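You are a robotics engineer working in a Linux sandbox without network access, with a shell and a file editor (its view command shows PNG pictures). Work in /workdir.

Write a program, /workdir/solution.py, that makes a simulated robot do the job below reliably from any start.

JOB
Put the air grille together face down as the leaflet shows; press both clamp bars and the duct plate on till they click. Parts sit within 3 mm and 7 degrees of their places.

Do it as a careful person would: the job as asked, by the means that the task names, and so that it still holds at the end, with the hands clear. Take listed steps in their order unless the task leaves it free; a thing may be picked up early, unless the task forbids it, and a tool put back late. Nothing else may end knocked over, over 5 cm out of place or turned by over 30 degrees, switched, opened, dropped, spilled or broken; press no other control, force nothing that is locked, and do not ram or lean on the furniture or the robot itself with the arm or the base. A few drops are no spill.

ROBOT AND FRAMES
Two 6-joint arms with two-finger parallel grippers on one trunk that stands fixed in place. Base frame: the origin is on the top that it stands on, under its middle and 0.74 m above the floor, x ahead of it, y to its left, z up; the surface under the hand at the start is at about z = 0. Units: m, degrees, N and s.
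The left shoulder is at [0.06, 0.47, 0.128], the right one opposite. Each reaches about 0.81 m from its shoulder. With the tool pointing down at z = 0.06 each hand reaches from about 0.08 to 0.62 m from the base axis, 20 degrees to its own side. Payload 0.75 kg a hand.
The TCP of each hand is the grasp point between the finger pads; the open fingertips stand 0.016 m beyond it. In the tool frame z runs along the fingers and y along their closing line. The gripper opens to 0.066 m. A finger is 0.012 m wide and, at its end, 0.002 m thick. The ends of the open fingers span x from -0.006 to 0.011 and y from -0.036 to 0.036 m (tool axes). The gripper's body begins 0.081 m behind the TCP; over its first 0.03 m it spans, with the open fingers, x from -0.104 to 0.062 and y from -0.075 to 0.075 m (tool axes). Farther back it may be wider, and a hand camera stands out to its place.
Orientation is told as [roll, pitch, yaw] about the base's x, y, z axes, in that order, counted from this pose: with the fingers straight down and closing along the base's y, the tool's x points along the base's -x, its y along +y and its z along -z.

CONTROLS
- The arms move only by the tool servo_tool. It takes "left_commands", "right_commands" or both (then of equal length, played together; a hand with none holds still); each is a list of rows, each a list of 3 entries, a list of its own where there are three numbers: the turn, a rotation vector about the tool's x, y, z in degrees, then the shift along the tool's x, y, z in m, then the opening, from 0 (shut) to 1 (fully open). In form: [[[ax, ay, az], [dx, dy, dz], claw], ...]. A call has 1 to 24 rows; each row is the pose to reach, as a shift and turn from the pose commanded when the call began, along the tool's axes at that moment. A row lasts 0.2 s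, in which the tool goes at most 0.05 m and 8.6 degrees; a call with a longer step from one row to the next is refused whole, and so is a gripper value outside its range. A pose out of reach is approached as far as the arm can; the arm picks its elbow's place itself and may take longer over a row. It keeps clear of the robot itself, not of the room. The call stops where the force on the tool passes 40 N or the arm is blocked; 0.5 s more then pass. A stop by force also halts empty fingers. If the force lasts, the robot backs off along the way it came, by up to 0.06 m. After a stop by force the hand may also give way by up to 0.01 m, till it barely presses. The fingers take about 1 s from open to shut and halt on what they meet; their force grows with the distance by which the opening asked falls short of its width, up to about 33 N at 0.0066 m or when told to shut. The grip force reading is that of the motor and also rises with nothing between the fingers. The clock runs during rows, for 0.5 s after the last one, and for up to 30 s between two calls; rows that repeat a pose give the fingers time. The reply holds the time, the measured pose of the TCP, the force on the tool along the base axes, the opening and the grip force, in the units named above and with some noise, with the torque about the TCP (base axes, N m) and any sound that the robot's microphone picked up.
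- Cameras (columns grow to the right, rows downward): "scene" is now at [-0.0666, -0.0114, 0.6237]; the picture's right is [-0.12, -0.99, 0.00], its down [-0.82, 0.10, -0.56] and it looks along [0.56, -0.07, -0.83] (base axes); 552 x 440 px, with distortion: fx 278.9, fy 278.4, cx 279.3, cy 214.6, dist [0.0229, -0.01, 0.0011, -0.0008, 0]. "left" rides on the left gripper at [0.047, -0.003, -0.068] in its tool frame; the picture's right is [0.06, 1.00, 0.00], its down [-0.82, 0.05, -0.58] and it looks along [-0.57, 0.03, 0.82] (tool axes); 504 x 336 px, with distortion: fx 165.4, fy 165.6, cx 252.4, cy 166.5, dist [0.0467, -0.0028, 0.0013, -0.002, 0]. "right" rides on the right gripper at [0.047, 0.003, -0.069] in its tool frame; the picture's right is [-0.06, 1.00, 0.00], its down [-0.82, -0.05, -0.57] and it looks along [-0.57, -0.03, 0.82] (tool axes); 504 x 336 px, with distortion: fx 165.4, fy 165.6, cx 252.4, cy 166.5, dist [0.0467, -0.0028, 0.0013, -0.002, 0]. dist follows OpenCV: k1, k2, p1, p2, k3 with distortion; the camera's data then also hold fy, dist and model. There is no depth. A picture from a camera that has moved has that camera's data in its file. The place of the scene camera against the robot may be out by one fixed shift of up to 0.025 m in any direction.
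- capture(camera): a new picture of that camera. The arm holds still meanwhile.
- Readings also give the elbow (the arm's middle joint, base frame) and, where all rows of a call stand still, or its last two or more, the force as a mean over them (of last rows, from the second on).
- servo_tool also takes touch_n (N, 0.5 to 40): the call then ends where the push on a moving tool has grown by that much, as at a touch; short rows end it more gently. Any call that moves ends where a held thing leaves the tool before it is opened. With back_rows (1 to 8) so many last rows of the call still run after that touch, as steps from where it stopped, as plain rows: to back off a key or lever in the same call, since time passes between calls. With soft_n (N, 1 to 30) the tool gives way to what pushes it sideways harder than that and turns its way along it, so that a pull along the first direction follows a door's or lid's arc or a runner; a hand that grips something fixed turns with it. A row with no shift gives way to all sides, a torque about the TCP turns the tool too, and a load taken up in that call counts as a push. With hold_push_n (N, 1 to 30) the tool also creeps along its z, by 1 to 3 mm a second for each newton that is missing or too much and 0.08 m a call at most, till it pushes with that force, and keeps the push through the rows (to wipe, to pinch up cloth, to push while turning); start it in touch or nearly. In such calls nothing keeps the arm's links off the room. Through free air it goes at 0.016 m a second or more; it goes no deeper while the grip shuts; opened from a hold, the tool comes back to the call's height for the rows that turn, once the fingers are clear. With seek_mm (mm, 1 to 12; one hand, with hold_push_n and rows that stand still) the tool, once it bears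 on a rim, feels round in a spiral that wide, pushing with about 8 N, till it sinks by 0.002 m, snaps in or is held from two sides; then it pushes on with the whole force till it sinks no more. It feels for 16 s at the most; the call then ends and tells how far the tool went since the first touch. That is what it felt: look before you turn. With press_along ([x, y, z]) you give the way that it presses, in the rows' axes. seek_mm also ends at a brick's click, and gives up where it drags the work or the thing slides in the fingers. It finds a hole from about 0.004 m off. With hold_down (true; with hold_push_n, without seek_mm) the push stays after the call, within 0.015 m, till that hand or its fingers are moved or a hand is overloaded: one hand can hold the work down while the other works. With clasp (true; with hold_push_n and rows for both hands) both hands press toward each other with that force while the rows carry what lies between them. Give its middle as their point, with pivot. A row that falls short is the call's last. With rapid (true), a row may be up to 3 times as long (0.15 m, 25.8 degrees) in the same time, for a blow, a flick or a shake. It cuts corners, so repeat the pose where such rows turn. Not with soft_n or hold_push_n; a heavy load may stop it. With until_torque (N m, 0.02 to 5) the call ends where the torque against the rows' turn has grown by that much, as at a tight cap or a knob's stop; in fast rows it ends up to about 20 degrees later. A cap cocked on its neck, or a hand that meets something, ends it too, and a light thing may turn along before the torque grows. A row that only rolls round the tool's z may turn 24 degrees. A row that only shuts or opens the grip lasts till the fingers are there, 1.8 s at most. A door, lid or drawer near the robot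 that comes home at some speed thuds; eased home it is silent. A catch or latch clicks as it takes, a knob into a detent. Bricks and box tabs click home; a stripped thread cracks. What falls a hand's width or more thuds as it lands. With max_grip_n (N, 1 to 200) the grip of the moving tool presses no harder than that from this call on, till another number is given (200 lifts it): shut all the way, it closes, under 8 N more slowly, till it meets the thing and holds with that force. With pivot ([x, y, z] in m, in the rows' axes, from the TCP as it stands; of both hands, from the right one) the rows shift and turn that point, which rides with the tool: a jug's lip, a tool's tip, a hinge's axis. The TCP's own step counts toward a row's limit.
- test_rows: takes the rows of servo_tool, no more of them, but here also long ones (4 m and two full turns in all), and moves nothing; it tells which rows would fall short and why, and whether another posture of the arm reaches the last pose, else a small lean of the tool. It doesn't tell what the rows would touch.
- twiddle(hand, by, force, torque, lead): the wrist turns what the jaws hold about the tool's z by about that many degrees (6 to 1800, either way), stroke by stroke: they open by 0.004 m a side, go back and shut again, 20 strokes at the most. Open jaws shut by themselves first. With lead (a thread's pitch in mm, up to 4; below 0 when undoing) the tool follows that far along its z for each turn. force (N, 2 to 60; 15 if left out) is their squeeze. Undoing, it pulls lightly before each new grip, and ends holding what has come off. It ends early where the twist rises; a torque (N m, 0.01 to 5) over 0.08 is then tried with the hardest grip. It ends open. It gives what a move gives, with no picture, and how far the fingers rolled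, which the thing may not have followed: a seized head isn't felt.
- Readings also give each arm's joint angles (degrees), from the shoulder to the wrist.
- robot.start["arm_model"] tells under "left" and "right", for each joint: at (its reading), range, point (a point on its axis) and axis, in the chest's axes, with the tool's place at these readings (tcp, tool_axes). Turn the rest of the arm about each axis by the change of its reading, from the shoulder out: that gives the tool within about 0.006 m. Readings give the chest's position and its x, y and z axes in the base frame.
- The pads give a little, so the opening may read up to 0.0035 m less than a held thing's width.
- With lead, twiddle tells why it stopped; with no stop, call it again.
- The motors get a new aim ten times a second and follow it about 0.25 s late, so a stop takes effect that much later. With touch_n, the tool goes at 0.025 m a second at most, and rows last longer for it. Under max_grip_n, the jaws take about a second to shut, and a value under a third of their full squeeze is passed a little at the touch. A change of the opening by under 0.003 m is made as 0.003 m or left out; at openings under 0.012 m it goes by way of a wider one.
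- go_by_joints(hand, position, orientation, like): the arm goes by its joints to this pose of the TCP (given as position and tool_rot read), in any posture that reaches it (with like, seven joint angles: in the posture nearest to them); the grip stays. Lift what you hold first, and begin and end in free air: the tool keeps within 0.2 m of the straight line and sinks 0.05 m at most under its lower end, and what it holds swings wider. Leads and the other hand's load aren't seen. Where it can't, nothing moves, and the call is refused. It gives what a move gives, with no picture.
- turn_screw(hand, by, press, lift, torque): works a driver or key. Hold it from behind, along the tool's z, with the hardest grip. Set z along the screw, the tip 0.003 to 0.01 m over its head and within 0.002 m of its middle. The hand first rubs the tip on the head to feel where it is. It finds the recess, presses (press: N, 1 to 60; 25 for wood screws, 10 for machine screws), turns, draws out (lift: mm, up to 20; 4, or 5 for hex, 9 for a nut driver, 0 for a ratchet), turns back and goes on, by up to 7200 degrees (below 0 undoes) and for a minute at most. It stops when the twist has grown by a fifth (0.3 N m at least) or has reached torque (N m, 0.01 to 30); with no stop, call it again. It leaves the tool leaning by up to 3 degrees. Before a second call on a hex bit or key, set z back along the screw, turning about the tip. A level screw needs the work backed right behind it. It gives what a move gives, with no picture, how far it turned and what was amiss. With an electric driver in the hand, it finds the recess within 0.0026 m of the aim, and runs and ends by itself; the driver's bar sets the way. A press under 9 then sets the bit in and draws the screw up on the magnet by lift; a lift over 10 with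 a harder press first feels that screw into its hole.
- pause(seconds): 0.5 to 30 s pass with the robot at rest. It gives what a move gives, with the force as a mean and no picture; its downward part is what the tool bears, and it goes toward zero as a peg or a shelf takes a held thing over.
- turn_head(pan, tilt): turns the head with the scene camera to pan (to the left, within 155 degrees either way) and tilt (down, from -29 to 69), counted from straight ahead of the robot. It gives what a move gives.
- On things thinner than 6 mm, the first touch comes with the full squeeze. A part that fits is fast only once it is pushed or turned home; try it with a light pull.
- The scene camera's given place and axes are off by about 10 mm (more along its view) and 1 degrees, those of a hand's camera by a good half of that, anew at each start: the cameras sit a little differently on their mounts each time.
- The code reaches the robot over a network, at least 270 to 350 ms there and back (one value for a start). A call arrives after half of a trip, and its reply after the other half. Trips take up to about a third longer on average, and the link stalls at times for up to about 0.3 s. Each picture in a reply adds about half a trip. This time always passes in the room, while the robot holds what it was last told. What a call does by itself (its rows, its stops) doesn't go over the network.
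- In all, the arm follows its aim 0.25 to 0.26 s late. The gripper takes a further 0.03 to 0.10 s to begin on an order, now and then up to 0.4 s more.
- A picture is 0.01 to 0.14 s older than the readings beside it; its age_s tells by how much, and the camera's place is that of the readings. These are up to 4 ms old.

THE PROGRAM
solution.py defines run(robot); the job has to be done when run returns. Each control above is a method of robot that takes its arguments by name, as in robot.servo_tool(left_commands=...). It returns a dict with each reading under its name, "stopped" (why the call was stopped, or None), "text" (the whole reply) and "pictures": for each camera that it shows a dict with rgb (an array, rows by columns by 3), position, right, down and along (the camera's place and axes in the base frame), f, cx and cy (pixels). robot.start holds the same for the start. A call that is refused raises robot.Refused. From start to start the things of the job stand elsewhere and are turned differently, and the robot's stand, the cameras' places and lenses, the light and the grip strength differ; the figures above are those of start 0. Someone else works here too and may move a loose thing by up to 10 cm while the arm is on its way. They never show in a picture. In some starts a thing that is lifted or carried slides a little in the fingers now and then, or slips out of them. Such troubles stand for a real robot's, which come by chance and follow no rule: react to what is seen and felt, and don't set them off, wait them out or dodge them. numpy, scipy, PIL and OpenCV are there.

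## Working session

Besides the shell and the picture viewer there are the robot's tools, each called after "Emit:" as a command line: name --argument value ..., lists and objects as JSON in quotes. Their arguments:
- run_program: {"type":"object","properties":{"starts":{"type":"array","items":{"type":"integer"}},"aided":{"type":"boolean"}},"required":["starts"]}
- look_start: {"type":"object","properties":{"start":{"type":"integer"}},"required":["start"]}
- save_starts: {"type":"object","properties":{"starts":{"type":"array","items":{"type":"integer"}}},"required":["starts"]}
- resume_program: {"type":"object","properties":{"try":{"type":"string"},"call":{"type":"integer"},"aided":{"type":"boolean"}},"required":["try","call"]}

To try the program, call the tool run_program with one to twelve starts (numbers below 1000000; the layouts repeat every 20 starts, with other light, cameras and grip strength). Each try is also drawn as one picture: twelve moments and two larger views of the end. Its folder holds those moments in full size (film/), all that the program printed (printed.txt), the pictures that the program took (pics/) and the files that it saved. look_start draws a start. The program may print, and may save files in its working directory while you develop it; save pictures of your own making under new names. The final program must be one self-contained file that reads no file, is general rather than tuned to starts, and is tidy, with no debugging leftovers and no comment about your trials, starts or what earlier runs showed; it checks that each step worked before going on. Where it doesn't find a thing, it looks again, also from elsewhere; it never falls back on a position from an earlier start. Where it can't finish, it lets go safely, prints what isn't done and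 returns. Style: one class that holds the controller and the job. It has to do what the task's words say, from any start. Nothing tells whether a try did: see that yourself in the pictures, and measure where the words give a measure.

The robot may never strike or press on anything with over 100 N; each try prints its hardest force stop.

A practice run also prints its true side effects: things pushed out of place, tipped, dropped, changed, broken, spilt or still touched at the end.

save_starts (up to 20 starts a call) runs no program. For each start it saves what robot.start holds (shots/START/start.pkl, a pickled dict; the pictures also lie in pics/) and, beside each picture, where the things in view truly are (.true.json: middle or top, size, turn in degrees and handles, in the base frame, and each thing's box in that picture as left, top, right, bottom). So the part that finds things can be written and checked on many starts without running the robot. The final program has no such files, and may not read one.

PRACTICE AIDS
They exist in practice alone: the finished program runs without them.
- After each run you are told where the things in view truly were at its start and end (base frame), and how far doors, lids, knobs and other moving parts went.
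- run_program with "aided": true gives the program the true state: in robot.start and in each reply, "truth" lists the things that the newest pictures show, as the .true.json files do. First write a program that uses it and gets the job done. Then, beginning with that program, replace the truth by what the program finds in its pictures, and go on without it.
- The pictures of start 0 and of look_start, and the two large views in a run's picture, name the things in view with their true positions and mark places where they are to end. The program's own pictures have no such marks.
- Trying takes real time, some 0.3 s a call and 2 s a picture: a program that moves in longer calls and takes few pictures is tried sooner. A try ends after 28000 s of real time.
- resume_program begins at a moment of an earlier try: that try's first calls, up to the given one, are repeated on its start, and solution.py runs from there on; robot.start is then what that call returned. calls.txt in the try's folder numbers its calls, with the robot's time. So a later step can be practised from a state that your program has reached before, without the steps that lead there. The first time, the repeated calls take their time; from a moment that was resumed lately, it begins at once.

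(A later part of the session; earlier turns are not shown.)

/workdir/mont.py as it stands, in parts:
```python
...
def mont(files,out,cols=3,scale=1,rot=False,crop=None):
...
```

View /workdir/v/a.png

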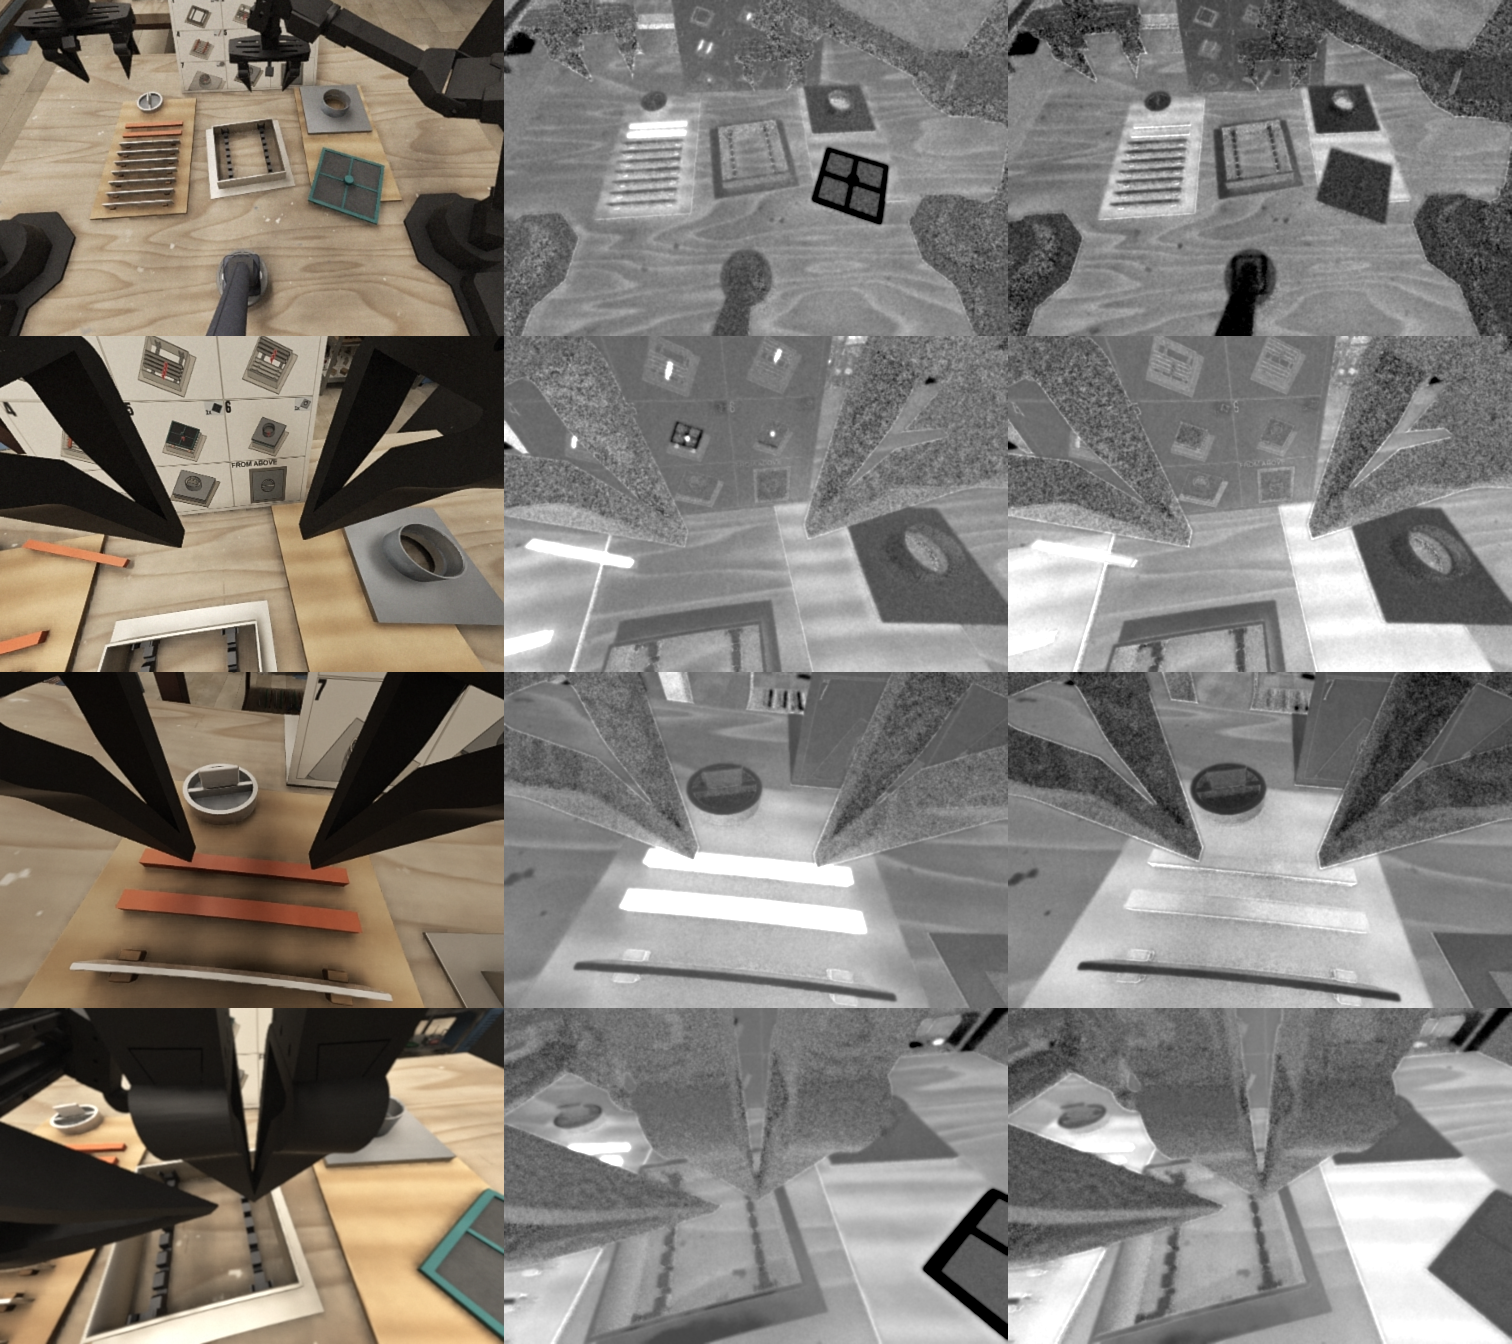

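View /workdir/v/b.png

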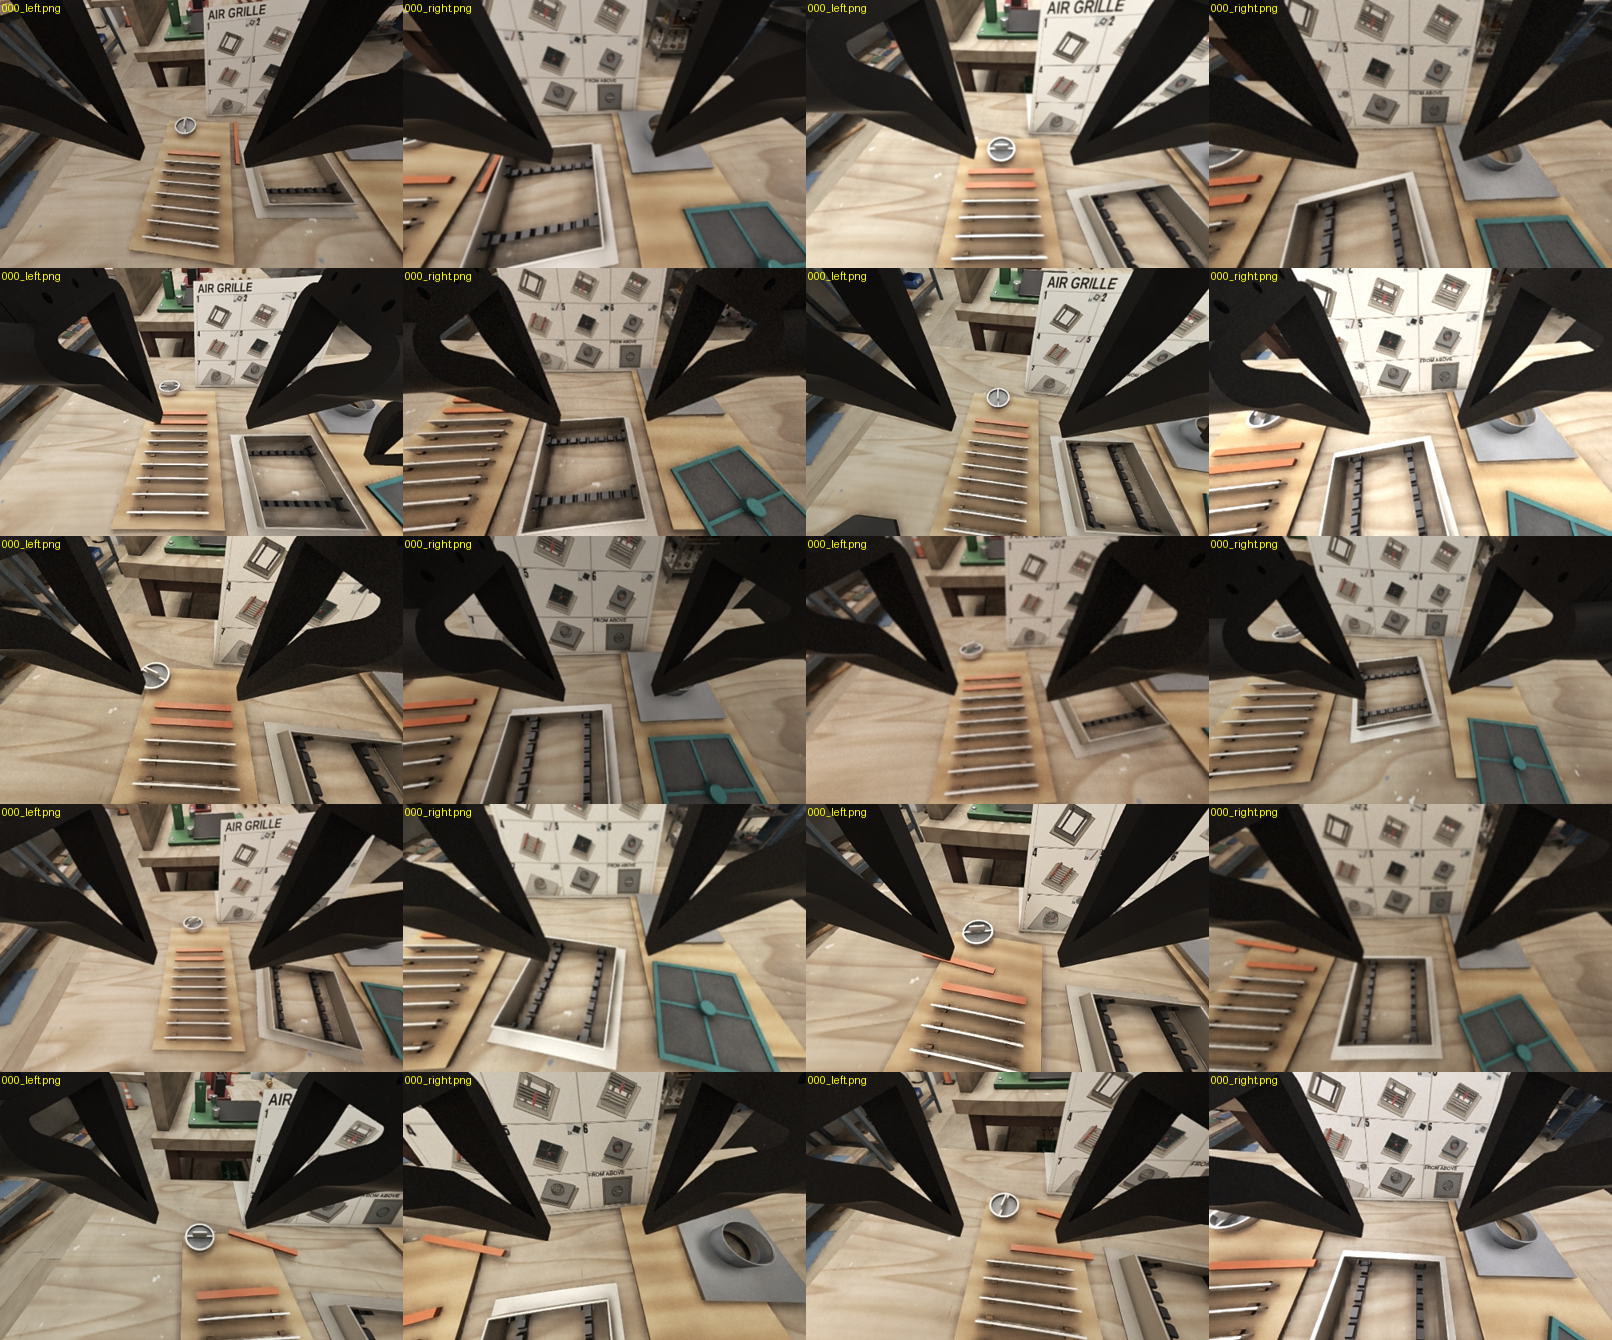

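```bash
cd /workdir && ls -la && cat lib0.py && cat kin.py && cat geo.py
```

```text
total 96
drwxr-xr-x  7 agent agent 4096 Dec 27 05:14 .
drwxr-xr-x 22 root  root  4096 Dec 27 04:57 ..
-rw-r--r--  1 agent agent 1884 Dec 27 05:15 explore_body.py
-rw-r--r--  1 agent agent 2073 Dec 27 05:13 frame_cal.pkl
-rw-r--r--  1 agent agent 2090 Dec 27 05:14 frame_cal2.pkl
-rw-r--r--  1 agent agent 1320 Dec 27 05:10 geo.py
-rw-r--r--  1 agent agent 1366 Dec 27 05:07 kin.py
-rw-r--r--  1 agent agent 2311 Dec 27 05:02 lib0.py
-rw-r--r--  1 agent agent 1256 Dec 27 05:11 m1.py
-rw-r--r--  1 agent agent 1875 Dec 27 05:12 m2.py
-rw-r--r--  1 agent agent  850 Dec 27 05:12 m3.py
-rw-r--r--  1 agent agent  749 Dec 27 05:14 m4.py
-rw-r--r--  1 agent agent  739 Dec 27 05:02 mont.py
drwxr-xr-x  2 agent agent 4096 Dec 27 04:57 pics
drwxr-xr-x  8 agent agent 4096 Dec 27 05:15 runs
drwxr-xr-x 22 agent agent 4096 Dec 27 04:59 shots
-rw-r--r--  1 agent agent 5912 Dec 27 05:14 shp.py
-rw-r--r--  1 agent agent 4195 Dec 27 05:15 solution.py
drwxr-xr-x  3 agent agent 4096 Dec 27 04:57 start0
drwxr-xr-x  2 agent agent 4096 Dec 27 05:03 v
-rw-r--r--  1 agent agent 1057 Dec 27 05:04 zoom.py
import numpy as np, pickle, os
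from scipy.spatial.transform import Rotation as Rot
R0=np.diag([-1.,1,-1])
def rpy2R(a): return Rot.from_euler('xyz',a,degrees=True).as_matrix()@R0
def R2rpy(R): return Rot.from_matrix(R@R0.T).as_euler('xyz',degrees=True)
class Bot:
    def __init__(s,robot):
        s.r=robot; s.last=robot.start; s.log=[]
        s.cmd={h:(np.array(s.last[h+'_position']),rpy2R(s.last[h+'_tool_rot'])) for h in('left','right')}
        s.g={h:min(1,s.last[h+'_grip_width']/0.066) for h in ('left','right')}
    def meas(s,h): return np.array(s.last[h+'_position']),rpy2R(s.last[h+'_tool_rot'])
    def rec(s,tag,r):
        s.last=r
        s.log.append((tag,{k:v for k,v in r.items()},{h:s.cmd[h] for h in s.cmd}))
    def show(s,h,tag=''):
        r=s.last;p,R=s.cmd[h]
        print(f"{tag} t={r['time']:.1f} {h} cmd {np.round(p,4)} {np.round(R2rpy(R),1)} got {r[h+'_position']} {r[h+'_tool_rot']} F {r[h+'_wrist_force']} g {r[h+'_grip_width']} {r[h+'_finger_force']} stop={r['stopped']} pics={list(r['pictures'])}")
    def move(s,h,p=None,rpy=None,g=None,step=0.04,astep=8,hold=0,R=None,**kw):
        p0,Ra=s.cmd[h]
        p=p0 if p is None else np.array(p,float)
        Rb=R if R is not None else (Ra if rpy is None else rpy2R(rpy))
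        if g is not None: s.g[h]=g
        rv=Rot.from_matrix(Ra.T@Rb).as_rotvec(degrees=True); d=Ra.T@(p-p0)
        n=max(1,int(np.ceil(max(np.linalg.norm(d)/step,np.linalg.norm(rv)/astep))))
        if n+hold>24:
            f=0.5
            s.move(h,p0+(p-p0)*f,R=Ra@Rot.from_rotvec(rv*f,degrees=True).as_matrix(),step=step,astep=astep,**kw)
            if s.last['stopped']: return s.last
            return s.move(h,p,R=Rb,step=step,astep=astep,hold=hold,**kw)
        rows=[[list(map(float,rv*min(1,k/n))),list(map(float,d*min(1,k/n))),float(s.g[h])] for k in range(1,n+1+hold)]
        r=s.r.servo_tool(**{h+'_commands':rows},**kw)
        s.cmd[h]=(p,Rb)
        s.rec('move',r); s.show(h)
        return r
    def cap(s,c):
        r=s.r.capture(camera=c); s.rec('cap '+c,r); return r
    def save(s,name='log.pkl'):
        pickle.dump(s.log,open(name,'wb'))
SH={'left':np.array([0.06,0.47,0.128]),'right':np.array([0.06,-0.47,0.128])}
CAM=np.array([0.047,0,-0.068])
def reach(h,p,R): return np.linalg.norm(np.array(p)-0.1997*R[:,2]-SH[h])
import numpy as np
from scipy.spatial.transform import Rotation as Rot
L1=np.hypot(0.06,0.3); A1=np.arctan2(0.06,0.3); L2=0.3; L3=0.2
def fk(h,q):
    s=1 if h=='left' else -1
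    q=np.radians([q[0],q[1],q[3],q[4],q[5],q[6]])
    p=np.array([0.06,0.47*s,0.128]); R=Rot.from_euler('z',-s*q[0]).as_matrix()
    R=R@Rot.from_euler('y',q[1]+B1).as_matrix(); p=p+R@np.array([0.06,0,0.3]); el=p
    R=R@Rot.from_euler('y',q[2]+B2).as_matrix(); p=p+R@np.array([L2,0,0]); w=p
    R=R@Rot.from_euler('x',-s*q[3]).as_matrix()@Rot.from_euler('y',q[4]).as_matrix()@Rot.from_euler('x',-s*q[5]).as_matrix()
    p=p+R@np.array([L3,0,0])
    return p,R@np.array([[0,0,1],[0,1,0],[-1,0,0.]]),el,w
B1=0;B2=0
B2=-np.pi/2
L3=0.1997
def fk6(h,q):
    return fk(h,[q[0],q[1],0,q[2],q[3],q[4],q[5]])[:2]
def ik(h,p,R,flip=False):
    s=1 if h=='left' else -1
    w=np.array(p)-L3*R[:,2]-np.array([0.06,0.47*s,0.128])
    az=np.arctan2(w[1],w[0]); r=np.hypot(w[0],w[1]); d=np.linalg.norm(w)
    c=(d*d-L1*L1-L2*L2)/(2*L1*L2)
    if c>1: return None
    e=np.arccos(c)
    a=np.arctan2(r,w[2])-np.arctan2(L2*np.sin(e),L1+L2*np.cos(e))
    q1=a-A1; q2=e+A1
    Rw=Rot.from_euler('z',az).as_matrix()@Rot.from_euler('y',q1+q2-np.pi/2).as_matrix()
    M=Rw.T@R@np.array([[0,0,1],[0,1,0],[-1,0,0.]]).T
    a,b,c=Rot.from_matrix(M).as_euler('XYX')
    return np.degrees([-s*az,q1,q2,-s*a,b,-s*c])
import numpy as np, cv2, json, pickle
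from scipy.spatial.transform import Rotation as Rot
from PIL import Image
def T_(R=np.eye(3),p=(0,0,0)):
    T=np.eye(4);T[:3,:3]=R;T[:3,3]=p;return T
def Tz(x,y,z,yaw): return T_(Rot.from_euler('z',yaw,degrees=True).as_matrix(),(x,y,z))
def ap(T,P): return np.asarray(P)@T[:3,:3].T+T[:3,3]
def tw(v): return T_(Rot.from_rotvec(v[3:]).as_matrix(),v[:3])
inv=np.linalg.inv
class Pic:
    def __init__(s,d):
        s.rgb=d['rgb'];s.f=np.array([d['f'],d['fy']]);s.c=np.array([d['cx'],d['cy']]);s.k=np.array(d['dist'])
        R=np.array([d['right'],d['down'],d['along']]).T
        s.T=T_(Rot.from_matrix(R).as_matrix(),d['position'])
    def proj(s,P):
        P=np.asarray(P);z=np.maximum(P[...,2],1e-4);x=P[...,0]/z;y=P[...,1]/z;r=np.minimum(x*x+y*y,6);k=s.k
        g=1+k[0]*r+k[1]*r*r
        return np.stack([x*g+2*k[2]*x*y+k[3]*(r+2*x*x),y*g+k[2]*(r+2*y*y)+2*k[3]*x*y],-1)*s.f+s.c
    def ray(s,uv):
        t=(np.asarray(uv,float)-s.c)/s.f;x=t.copy()
        for i in range(12):
            P=np.concatenate([x,np.ones(x.shape[:-1]+(1,))],-1)
            x=x+(t-(s.proj(P)-s.c)/s.f)*0.8
        return np.concatenate([x,np.ones(x.shape[:-1]+(1,))],-1)
def load(f):
    d=json.load(open(f.replace('.png','.json')));d['rgb']=np.array(Image.open(f).convert('RGB'));return Pic(d)
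```

```bash
cd /workdir && cat shp.py && cat m2.py && cat zoom.py mont.py && ls runs shots | head -60
```

```text
from geo import *
from scipy.spatial import ConvexHull
from scipy.ndimage import map_coordinates
def box(x0,x1,y0,y1,z0,z1): return np.array([[x,y,z] for x in(x0,x1) for y in(y0,y1) for z in(z0,z1)],float)
def prism(poly,axis,a,b):
    return np.array([np.insert(p,axis,t) for p in np.array(poly,float) for t in(a,b)])
def topo(V):
    H=ConvexHull(V);eq=np.round(H.equations,6)+0.0
    pl=[]
    for e in H.equations:
        if not any(np.allclose(e,q,atol=1e-6) for q in pl): pl.append(e)
    pl=np.array(pl);on=np.abs(V@pl[:,:3].T+pl[:,3])<1e-6
    E=[(i,j) for i in range(len(V)) for j in range(i) if (on[i]&on[j]).sum()==2]
    return pl,E
class Shape:
    def __init__(s,solids,step=1.5):
        s.solids=solids;s.V=np.concatenate([v for v,m in solids]);s.mat=np.array([m for v,m in solids])
        tp=[topo(v) for v,m in solids];K=max(len(p) for p,e in tp)
        s.pl=np.array([np.concatenate([p,np.tile(p[:1],(K-len(p),1))]) for p,e in tp])
        s.ij=[];s.t=[];o=0
        for (v,m),(p,E) in zip(solids,tp):
            for i,j in E:
                L=np.linalg.norm(v[i]-v[j]);n=max(1,int(L/step))
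                for k in range(n): s.ij.append((i+o,j+o));s.t.append((k+.5)/n)
            o+=len(v)
        s.ij=np.array(s.ij);s.t=np.array(s.t)[:,None]
    def samples(s,V=None,idx=slice(None)):
        V=s.V if V is None else V
        a,b=V[s.ij[idx,0]],V[s.ij[idx,1]];d=b-a
        return a+d*s.t[idx],d/np.linalg.norm(d,axis=1)[:,None]
    def cast(s,o,D):
        n=s.pl[...,:3].astype('f4');num=-(s.pl[...,:3]@o+s.pl[...,3]).astype('f4')
        den=(D.astype('f4')@n.reshape(-1,3).T).reshape(len(D),*num.shape)
        with np.errstate(all='ignore'): t=num/den
        ti=np.where(den<0,t,-np.inf);to=np.where(den>=0,t,np.inf).min(2)
        k=ti.argmax(2);ti=ti.max(2);ti[(ti>to)|(ti<0)]=np.inf
        j=ti.argmin(1);r=np.arange(len(D))
        return ti[r,j],j,s.pl[j,k[r,j],:3]
ALB=np.array([130,215,55,150,100,140.])  # wood white black orange teal grey
def edges(pic,C,sh,spacing=2.0):
    """C: camera->object (mm)."""
    P,Tn=sh.samples();Ci=inv(C);Pc=ap(Ci,P);uv=pic.proj(Pc);H,W=pic.rgb.shape[:2]
    ok=(Pc[:,2]>10)&(uv[:,0]>3)&(uv[:,0]<W-4)&(uv[:,1]>3)&(uv[:,1]<H-4)
    idx=np.nonzero(ok)[0]
    t,_,_=sh.cast(C[:3,3],P[idx]-C[:3,3]);idx=idx[t>0.997]
    d=pic.proj(ap(Ci,P[idx]+Tn[idx]*.5))-uv[idx];ln=np.linalg.norm(d,axis=1);d/=ln[:,None]+1e-9
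    n=np.c_[-d[:,1],d[:,0]];L=[]
    for sg in(-1,1):
        D=pic.ray(uv[idx]+sg*0.6*n)@C[:3,:3].T;t,j,nn=sh.cast(C[:3,3],D)
        hit=np.isfinite(t);m=np.where(hit,sh.mat[j],0);nn[~hit]=[0,0,1];L.append((m,nn))
    b=[ALB[m]*(0.5+0.5*np.maximum(nn[:,2],0)**2) for m,nn in L]
    con=np.log(b[1]/b[0])
    k=(np.abs(con)>0.2)&(ln>0.1)
    return idx[k],n[k],con[k],np.c_[L[0][0],L[1][0]][k]
def search(pic,uv,n,sign,R=3):
    g=cv2.GaussianBlur(pic.rgb.astype('f4').mean(2),(0,0),0.5)
    s=np.arange(-R-.5,R+.6,.25);pr=0
    tn=np.c_[-n[:,1],n[:,0]]
    for a in(-.7,0,.7):
        q=(uv+a*tn)[:,None]+n[:,None]*s[None,:,None]
        pr=pr+map_coordinates(g,[q[...,1],q[...,0]],order=3,mode='nearest')/3
    d=(pr[:,4:]-pr[:,:-4])/(pr[:,4:]+pr[:,:-4]+20)*2;s=s[2:-2]
    d=np.where(sign[:,None]==0,np.abs(d),d*sign[:,None])
    k=(d*np.exp(-(s/R)**2)).argmax(1);r=np.arange(len(k))
    for i in range(4):
        k=np.clip(k,1,len(s)-2);k=k+(d[r,k+1]>d[r,k])-(d[r,k-1]>d[r,k])*1
    good=(k>0)&(k<len(s)-1);k=np.clip(k,1,len(s)-2)
    a,b,c=d[r,k-1],d[r,k],d[r,k+1]
    off=s[k]+.25*np.clip(.5*(a-c)/np.minimum(a-2*b+c,-1e-9),-1,1)
    return off,b*good
def fingermask(pic):
    g=cv2.GaussianBlur(pic.rgb.astype('f4').max(2),(0,0),1);m=(g<42).astype('u1');m[:135]=0
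    m=cv2.morphologyEx(m,cv2.MORPH_OPEN,np.ones((7,7),'u1'))
    n,l=cv2.connectedComponents(m);keep=set(l[-5:,:].ravel())|set(l[200:,:3].ravel())|set(l[200:,-3:].ravel());keep.discard(0)
    return cv2.dilate(np.isin(l,list(keep)).astype('u1'),np.ones((11,11),'u1'))>0
def draw(pic,uv,s=4,gamma=.55,col=(255,0,0),box=None,extra=None):
    im=cv2.resize(((pic.rgb/255.)**gamma*255).astype('u1'),None,fx=s,fy=s,interpolation=cv2.INTER_CUBIC)
    for U,c in [(uv,col)]+(extra or []):
        for u in U: cv2.circle(im,(int((u[0]+.5)*s),int((u[1]+.5)*s)),1 if s>2 else 0,c,-1)
    im=Image.fromarray(im[::-1,::-1] if pic.rgb.shape[0]<400 else im)
    return im.crop([b*s for b in box]) if box else im
def calib(build,par,views,free,iters=(4,3,2,2,1.5),verbose=True,uns=()):
    """views: list of [pic,C]."""
    from scipy.optimize import least_squares
    for R in iters:
        sh=Shape(build(par));obs=[]
        for pic,C in views:
            idx,n,con,mm=edges(pic,C,sh);uv=pic.proj(ap(inv(C),sh.samples(idx=idx)[0]))
            sign=np.sign(con)*~((mm.min(1)==0)&np.isin(mm.max(1),uns))
            off,st=search(pic,uv,n,sign,R);fm=fingermask(pic)
            k=(st>0.04)&~fm[uv[:,1].astype(int),uv[:,0].astype(int)]
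            obs.append((idx[k],n[k],uv[k]+n[k]*off[k,None]))
        def unpack(x):
            p=dict(par);p.update({k:par[k]+x[i] for i,k in enumerate(free)})
            return p,[C@tw(x[len(free)+6*i:][:6]*[1,1,1,.01,.01,.01]) for i,(_,C) in enumerate(views)]
        def res(x):
            p,Cs=unpack(x);V=np.concatenate([v for v,m in build(p)]);out=[x*0.05]
            for (pic,_),C,(idx,n,u) in zip(views,Cs,obs):
                out.append(((pic.proj(ap(inv(C),sh.samples(V,idx)[0]))-u)*n).sum(1))
            return np.concatenate(out)
        r=least_squares(res,np.zeros(len(free)+6*len(views)),loss='cauchy',f_scale=R/5,max_nfev=12)
        par,Cs=unpack(r.x)
        for v,C in zip(views,Cs): v[1]=C
        if verbose: print(R,len(r.fun),np.median(np.abs(r.fun)).round(3),{k:round(float(v),2) for k,v in par.items() if k in free})
    return par
def overlay(pic,C,sh,**kw):
    idx=edges(pic,C,sh)[0];return draw(pic,pic.proj(ap(inv(C),sh.samples(idx=idx)[0])),**kw)
def mm(T): T=T.copy();T[:3,3]*=1000;return T
from shp import *
from zoom import stack
np.set_printoptions(precision=2,suppress=True,linewidth=200)
def frame(p):
    S=[];a=p['a'];b=p['ay'];w=p['w'];F=105;H=44;ft=p['ft']
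    for s in(-1,1):
        S+=[(box(s*a,s*(a+w),-b-w,b+w,ft,H),1),(box(-a,a,s*b,s*(b+w),ft,H),1),(box(s*a,s*F,-F,F,0,ft),1),(box(-a,a,s*b,s*F,0,ft),1)]
        x0,x1=s*p['cx']-p['cw']/2,s*p['cx']+p['cw']/2
        S.append((box(x0,x1,-b,b,p['c0'],p['floor']),2))
        for k in range(8):
            y=(k-3.5)*p['pitch'];h=(p['pitch']-p['slot'])/2;t=p['top']/2
            lo,hi=(y-h,y+h);lt,ht=y-t,y+t
            if k==0: lo=-b;lt=-b
            if k==7: hi=b;ht=b
            S.append((prism([(lo,p['floor']),(hi,p['floor']),(hi,p['zc']),(ht,p['zt']),(lt,p['zt']),(lo,p['zc'])] if 0<k<7 else
              ([(lo,p['floor']),(hi,p['floor']),(hi,p['zc']),(ht,p['zt']),(lt,p['zt'])] if k==0 else [(lo,p['floor']),(hi,p['floor']),(ht,p['zt']),(lt,p['zt']),(lo,p['zc'])]),0,x0,x1),2))
        for e in(-1,1):
            y0,y1=e*b,e*(b-p['sd']);c=s*p['cx']
            S.append((box(c-p['sw']/2,c+p['sw']/2,y0,y1,p['s0'],p['sz']),2))
            for q in(-1,1):
                i=c+q*p['sw']/2;o=c+q*p['so']/2;m=c+q*p['sm']/2
                S.append((prism([(i,p['s0']),(o,p['s0']),(o,p['pz']),(m,p['pz']),(i,p['pc'])],1,y0,y1),2))
    return S
par=dict(a=80,ay=80,w=3,ft=2,cx=50,cw=10,c0=0.3,floor=4,pitch=20.5,slot=4,top=12,zc=10,zt=14,sd=5,sw=13,s0=12,sz=23,so=21,sm=18,pz=31,pc=27)
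if __name__=='__main__':
    TF=Tz(0.335,0.02,0,-84);views=[]
    for n in (25,27,29,32,34,37,39,41,44):
        pic=load(f'runs/005_start0/pics/{n:03d}_left.png')
        T=T_(Rot.from_rotvec(np.radians([-1.27,2.7,3.74])).as_matrix()@pic.T[:3,:3],pic.T[:3,3]+[-.0067,-.0012,.0016])
        views.append([pic,mm(inv(TF)@T)])
    sh=Shape(frame(par))
    stack([overlay(p,C,sh,s=1) for p,C in views],'v/a.png',3)
from PIL import Image, ImageDraw
import numpy as np
def z(f,box,s=6,gamma=1,rot=True,grid=False):
    im=Image.open(f).convert('RGB')
    if rot: im=im.rotate(180)
    im=im.crop(box)
    a=(np.asarray(im)/255.)**gamma
    im=Image.fromarray((a*255).astype('uint8')).resize((int(im.width*s),int(im.height*s)),Image.BICUBIC)
    if grid:
        d=ImageDraw.Draw(im)
        for x in range(-(-box[0]//10)*10,box[2],10): d.line([((x-box[0]+.5)*s,0),((x-box[0]+.5)*s,8)],fill='yellow'); d.text(((x-box[0]+.5)*s,8),str(x),fill='yellow')
        for y in range(-(-box[1]//10)*10,box[3],10): d.line([(0,(y-box[1]+.5)*s),(8,(y-box[1]+.5)*s)],fill='yellow'); d.text((8,(y-box[1]+.5)*s),str(y),fill='yellow')
    return im
def stack(ims,out,cols=1):
    rows=[ims[i:i+cols] for i in range(0,len(ims),cols)]
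    W=max(sum(i.width for i in r) for r in rows);H=sum(max(i.height for i in r) for r in rows)
    o=Image.new('RGB',(W,H));y=0
    for r in rows:
        x=0
        for i in r: o.paste(i,(x,y));x+=i.width
        y+=max(i.height for i in r)
    o.save(out)
import sys,glob
from PIL import Image,ImageDraw
def mont(files,out,cols=3,scale=1,rot=False,crop=None):
    ims=[]
    for f in files:
        im=Image.open(f).convert('RGB')
        if crop: im=im.crop(crop)
        if rot and 'scene' not in f: im=im.rotate(180)
        im=im.resize((int(im.width*scale),int(im.height*scale)),Image.BICUBIC)
        ImageDraw.Draw(im).text((2,2),f.split('/')[-1],fill=(255,255,0))
        ims.append(im)
    W=max(i.width for i in ims);H=max(i.height for i in ims)
    o=Image.new('RGB',(W*cols,H*((len(ims)+cols-1)//cols)))
    for k,i in enumerate(ims): o.paste(i,((k%cols)*W,(k//cols)*H))
    o.save(out)
if __name__=='__main__':
    mont(sys.argv[4:],sys.argv[1],int(sys.argv[2]),float(sys.argv[3]))
runs:
002_start17
003_start0
004_start0
005_start0
006_start0
007_start0

shots:
0
1
10
11
12
13
14
15
16
17
18
19
2
3
4
5
6
7
8
9
```

View /workdir/start0/pics/000_scene.png

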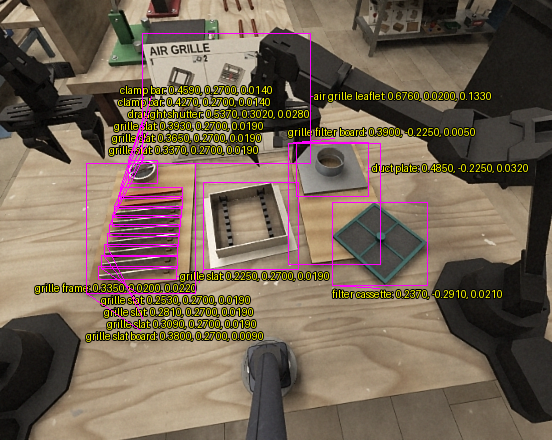

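```bash
cd /workdir && python3 -c "
from mont import mont
p='runs/005_start0/pics/'
mont([p+f for f in ['005_left.png','007_left.png','010_left.png','012_left.png','015_left.png','017_left.png','019_left.png','022_left.png','025_left.png']],'v/a.png',3,1.25,rot=True)
mont([p+f for f in ['048_right.png','050_right.png','053_right.png','055_right.png','057_right.png','060_right.png']]+['runs/007_start0/pics/'+f for f in ['050_left.png','052_left.png','055_left.png']],'v/b.png',3,1.25,rot=True)
"; ls runs/004_start0/pics runs/007_start0/pics | head -80; cat shots/0/pics/000_scene.true.json | head -c 3500
```

```text
runs/004_start0/pics:
000_left.json
000_left.png
000_right.json
000_right.png
000_scene.json
000_scene.png
005_right.json
005_right.png
007_right.json
007_right.png
009_right.json
009_right.png
012_right.json
012_right.png
014_right.json
014_right.png
016_right.json
016_right.png
022_left.json
022_left.png
024_left.json
024_left.png
026_left.json
026_left.png
029_left.json
029_left.png
031_left.json
031_left.png
033_left.json
033_left.png

runs/007_start0/pics:
000_left.json
000_left.png
000_right.json
000_right.png
000_scene.json
000_scene.png
005_left.json
005_left.png
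007_left.json
007_left.png
010_left.json
010_left.png
012_left.json
012_left.png
015_left.json
015_left.png
018_left.json
018_left.png
020_left.json
020_left.png
023_left.json
023_left.png
028_left.json
028_left.png
031_left.json
031_left.png
032_right.json
032_right.png
034_left.json
034_left.png
036_right.json
036_right.png
040_right.json
040_right.png
044_right.json
044_right.png
046_right.json
046_right.png
050_left.json
050_left.png
052_left.json
052_left.png
055_left.json
055_left.png
{"time_s": 0.0, "things": [{"name": "grille frame", "centre": [0.335, 0.02, 0.022], "size": [0.21, 0.21, 0.044], "yaw": -84.0, "tilt": 0, "foot_top_z": [0.0, 0.044], "box": [203, 182, 298, 269]}, {"name": "grille slat", "centre": [0.225, 0.27, 0.019], "size": [0.158, 0.003, 0.02], "yaw": -90.0, "tilt": 0, "foot_top_z": [0.009, 0.029], "box": [98, 266, 176, 279]}, {"name": "grille slat", "centre": [0.253, 0.27, 0.019], "size": [0.158, 0.003, 0.02], "yaw": -90.0, "tilt": 0, "foot_top_z": [0.009, 0.029], "box": [101, 255, 177, 268]}, {"name": "grille slat", "centre": [0.281, 0.27, 0.019], "size": [0.158, 0.003, 0.02], "yaw": -90.0, "tilt": 0, "foot_top_z": [0.009, 0.029], "box": [104, 244, 177, 256]}, {"name": "grille slat", "centre": [0.309, 0.27, 0.019], "size": [0.158, 0.003, 0.02], "yaw": -90.0, "tilt": 0, "foot_top_z": [0.009, 0.029], "box": [107, 233, 178, 246]}, {"name": "grille slat", "centre": [0.337, 0.27, 0.019], "size": [0.158, 0.003, 0.02], "yaw": -90.0, "tilt": 0, "foot_top_z": [0.009, 0.029], "box": [109, 224, 179, 236]}, {"name": "grille slat", "centre": [0.365, 0.27, 0.019], "size": [0.158, 0.003, 0.02], "yaw": -90.0, "tilt": 0, "foot_top_z": [0.009, 0.029], "box": [112, 215, 180, 226]}, {"name": "grille slat", "centre": [0.393, 0.27, 0.019], "size": [0.158, 0.003, 0.02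], "yaw": -90.0, "tilt": 0, "foot_top_z": [0.009, 0.029], "box": [114, 206, 181, 217]}, {"name": "filter cassette", "centre": [0.237, -0.291, 0.021], "size": [0.158, 0.158, 0.024], "yaw": 123.0, "tilt": 0, "foot_top_z": [0.009, 0.033], "box": [332, 202, 427, 285]}, {"name": "draught shutter", "centre": [0.537, 0.302, 0.028], "size": [0.072, 0.072, 0.038], "yaw": -70.0, "tilt": 0, "foot_top_z": [0.009, 0.047], "box": [128, 160, 157, 183]}, {"name": "clamp bar", "centre": [0.427, 0.27, 0.014], "size": [0.012, 0.159, 0.01], "yaw": 0.0, "tilt": 0, "foot_top_z": [0.009, 0.019], "box": [118, 196, 182, 208]}, {"name": "clamp bar", "centre": [0.459, 0.27, 0.014], "size": [0.012, 0.159, 0.01], "yaw": 0.0, "tilt": 0, "foot_top_z": [0.009, 0.019], "box": [120, 187, 182, 198]}, {"name": "duct plate", "centre": [0.485, -0.225, 0.032], "size": [0.177, 0.177, 0.046], "yaw": -90.0, "tilt": 0, "foot_top_z": [0.009, 0.055], "box": [296, 142, 368, 196]}, {"name": "grille slat board", "centre": [0.38, 0.27, 0.009], "size": [0.22, 0.36, 0.017], "yaw": -90.0, "tilt": 0, "foot_top_z": [0.0, 0.017], "box": [86, 163, 195, 293]}, {"name": "grille filter board", "centre": [0.39, -0.225, 0.005], "size": [0.21, 0.38, 0.009], "yaw": -90.0, "tilt": 0, "foot_top_z": [0.0, 0.009], "box": [288, 143, 380, 264]}, {"name": "air grille leaflet", "centre": [0.676, 0.02, 0.133], "size": [0.42, 0.193, 0.265], "yaw": -90.0, "tilt": 0, "foot_top_z": [0.0, 0.265], "box": [142, 33, 310, 163]}]}
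```

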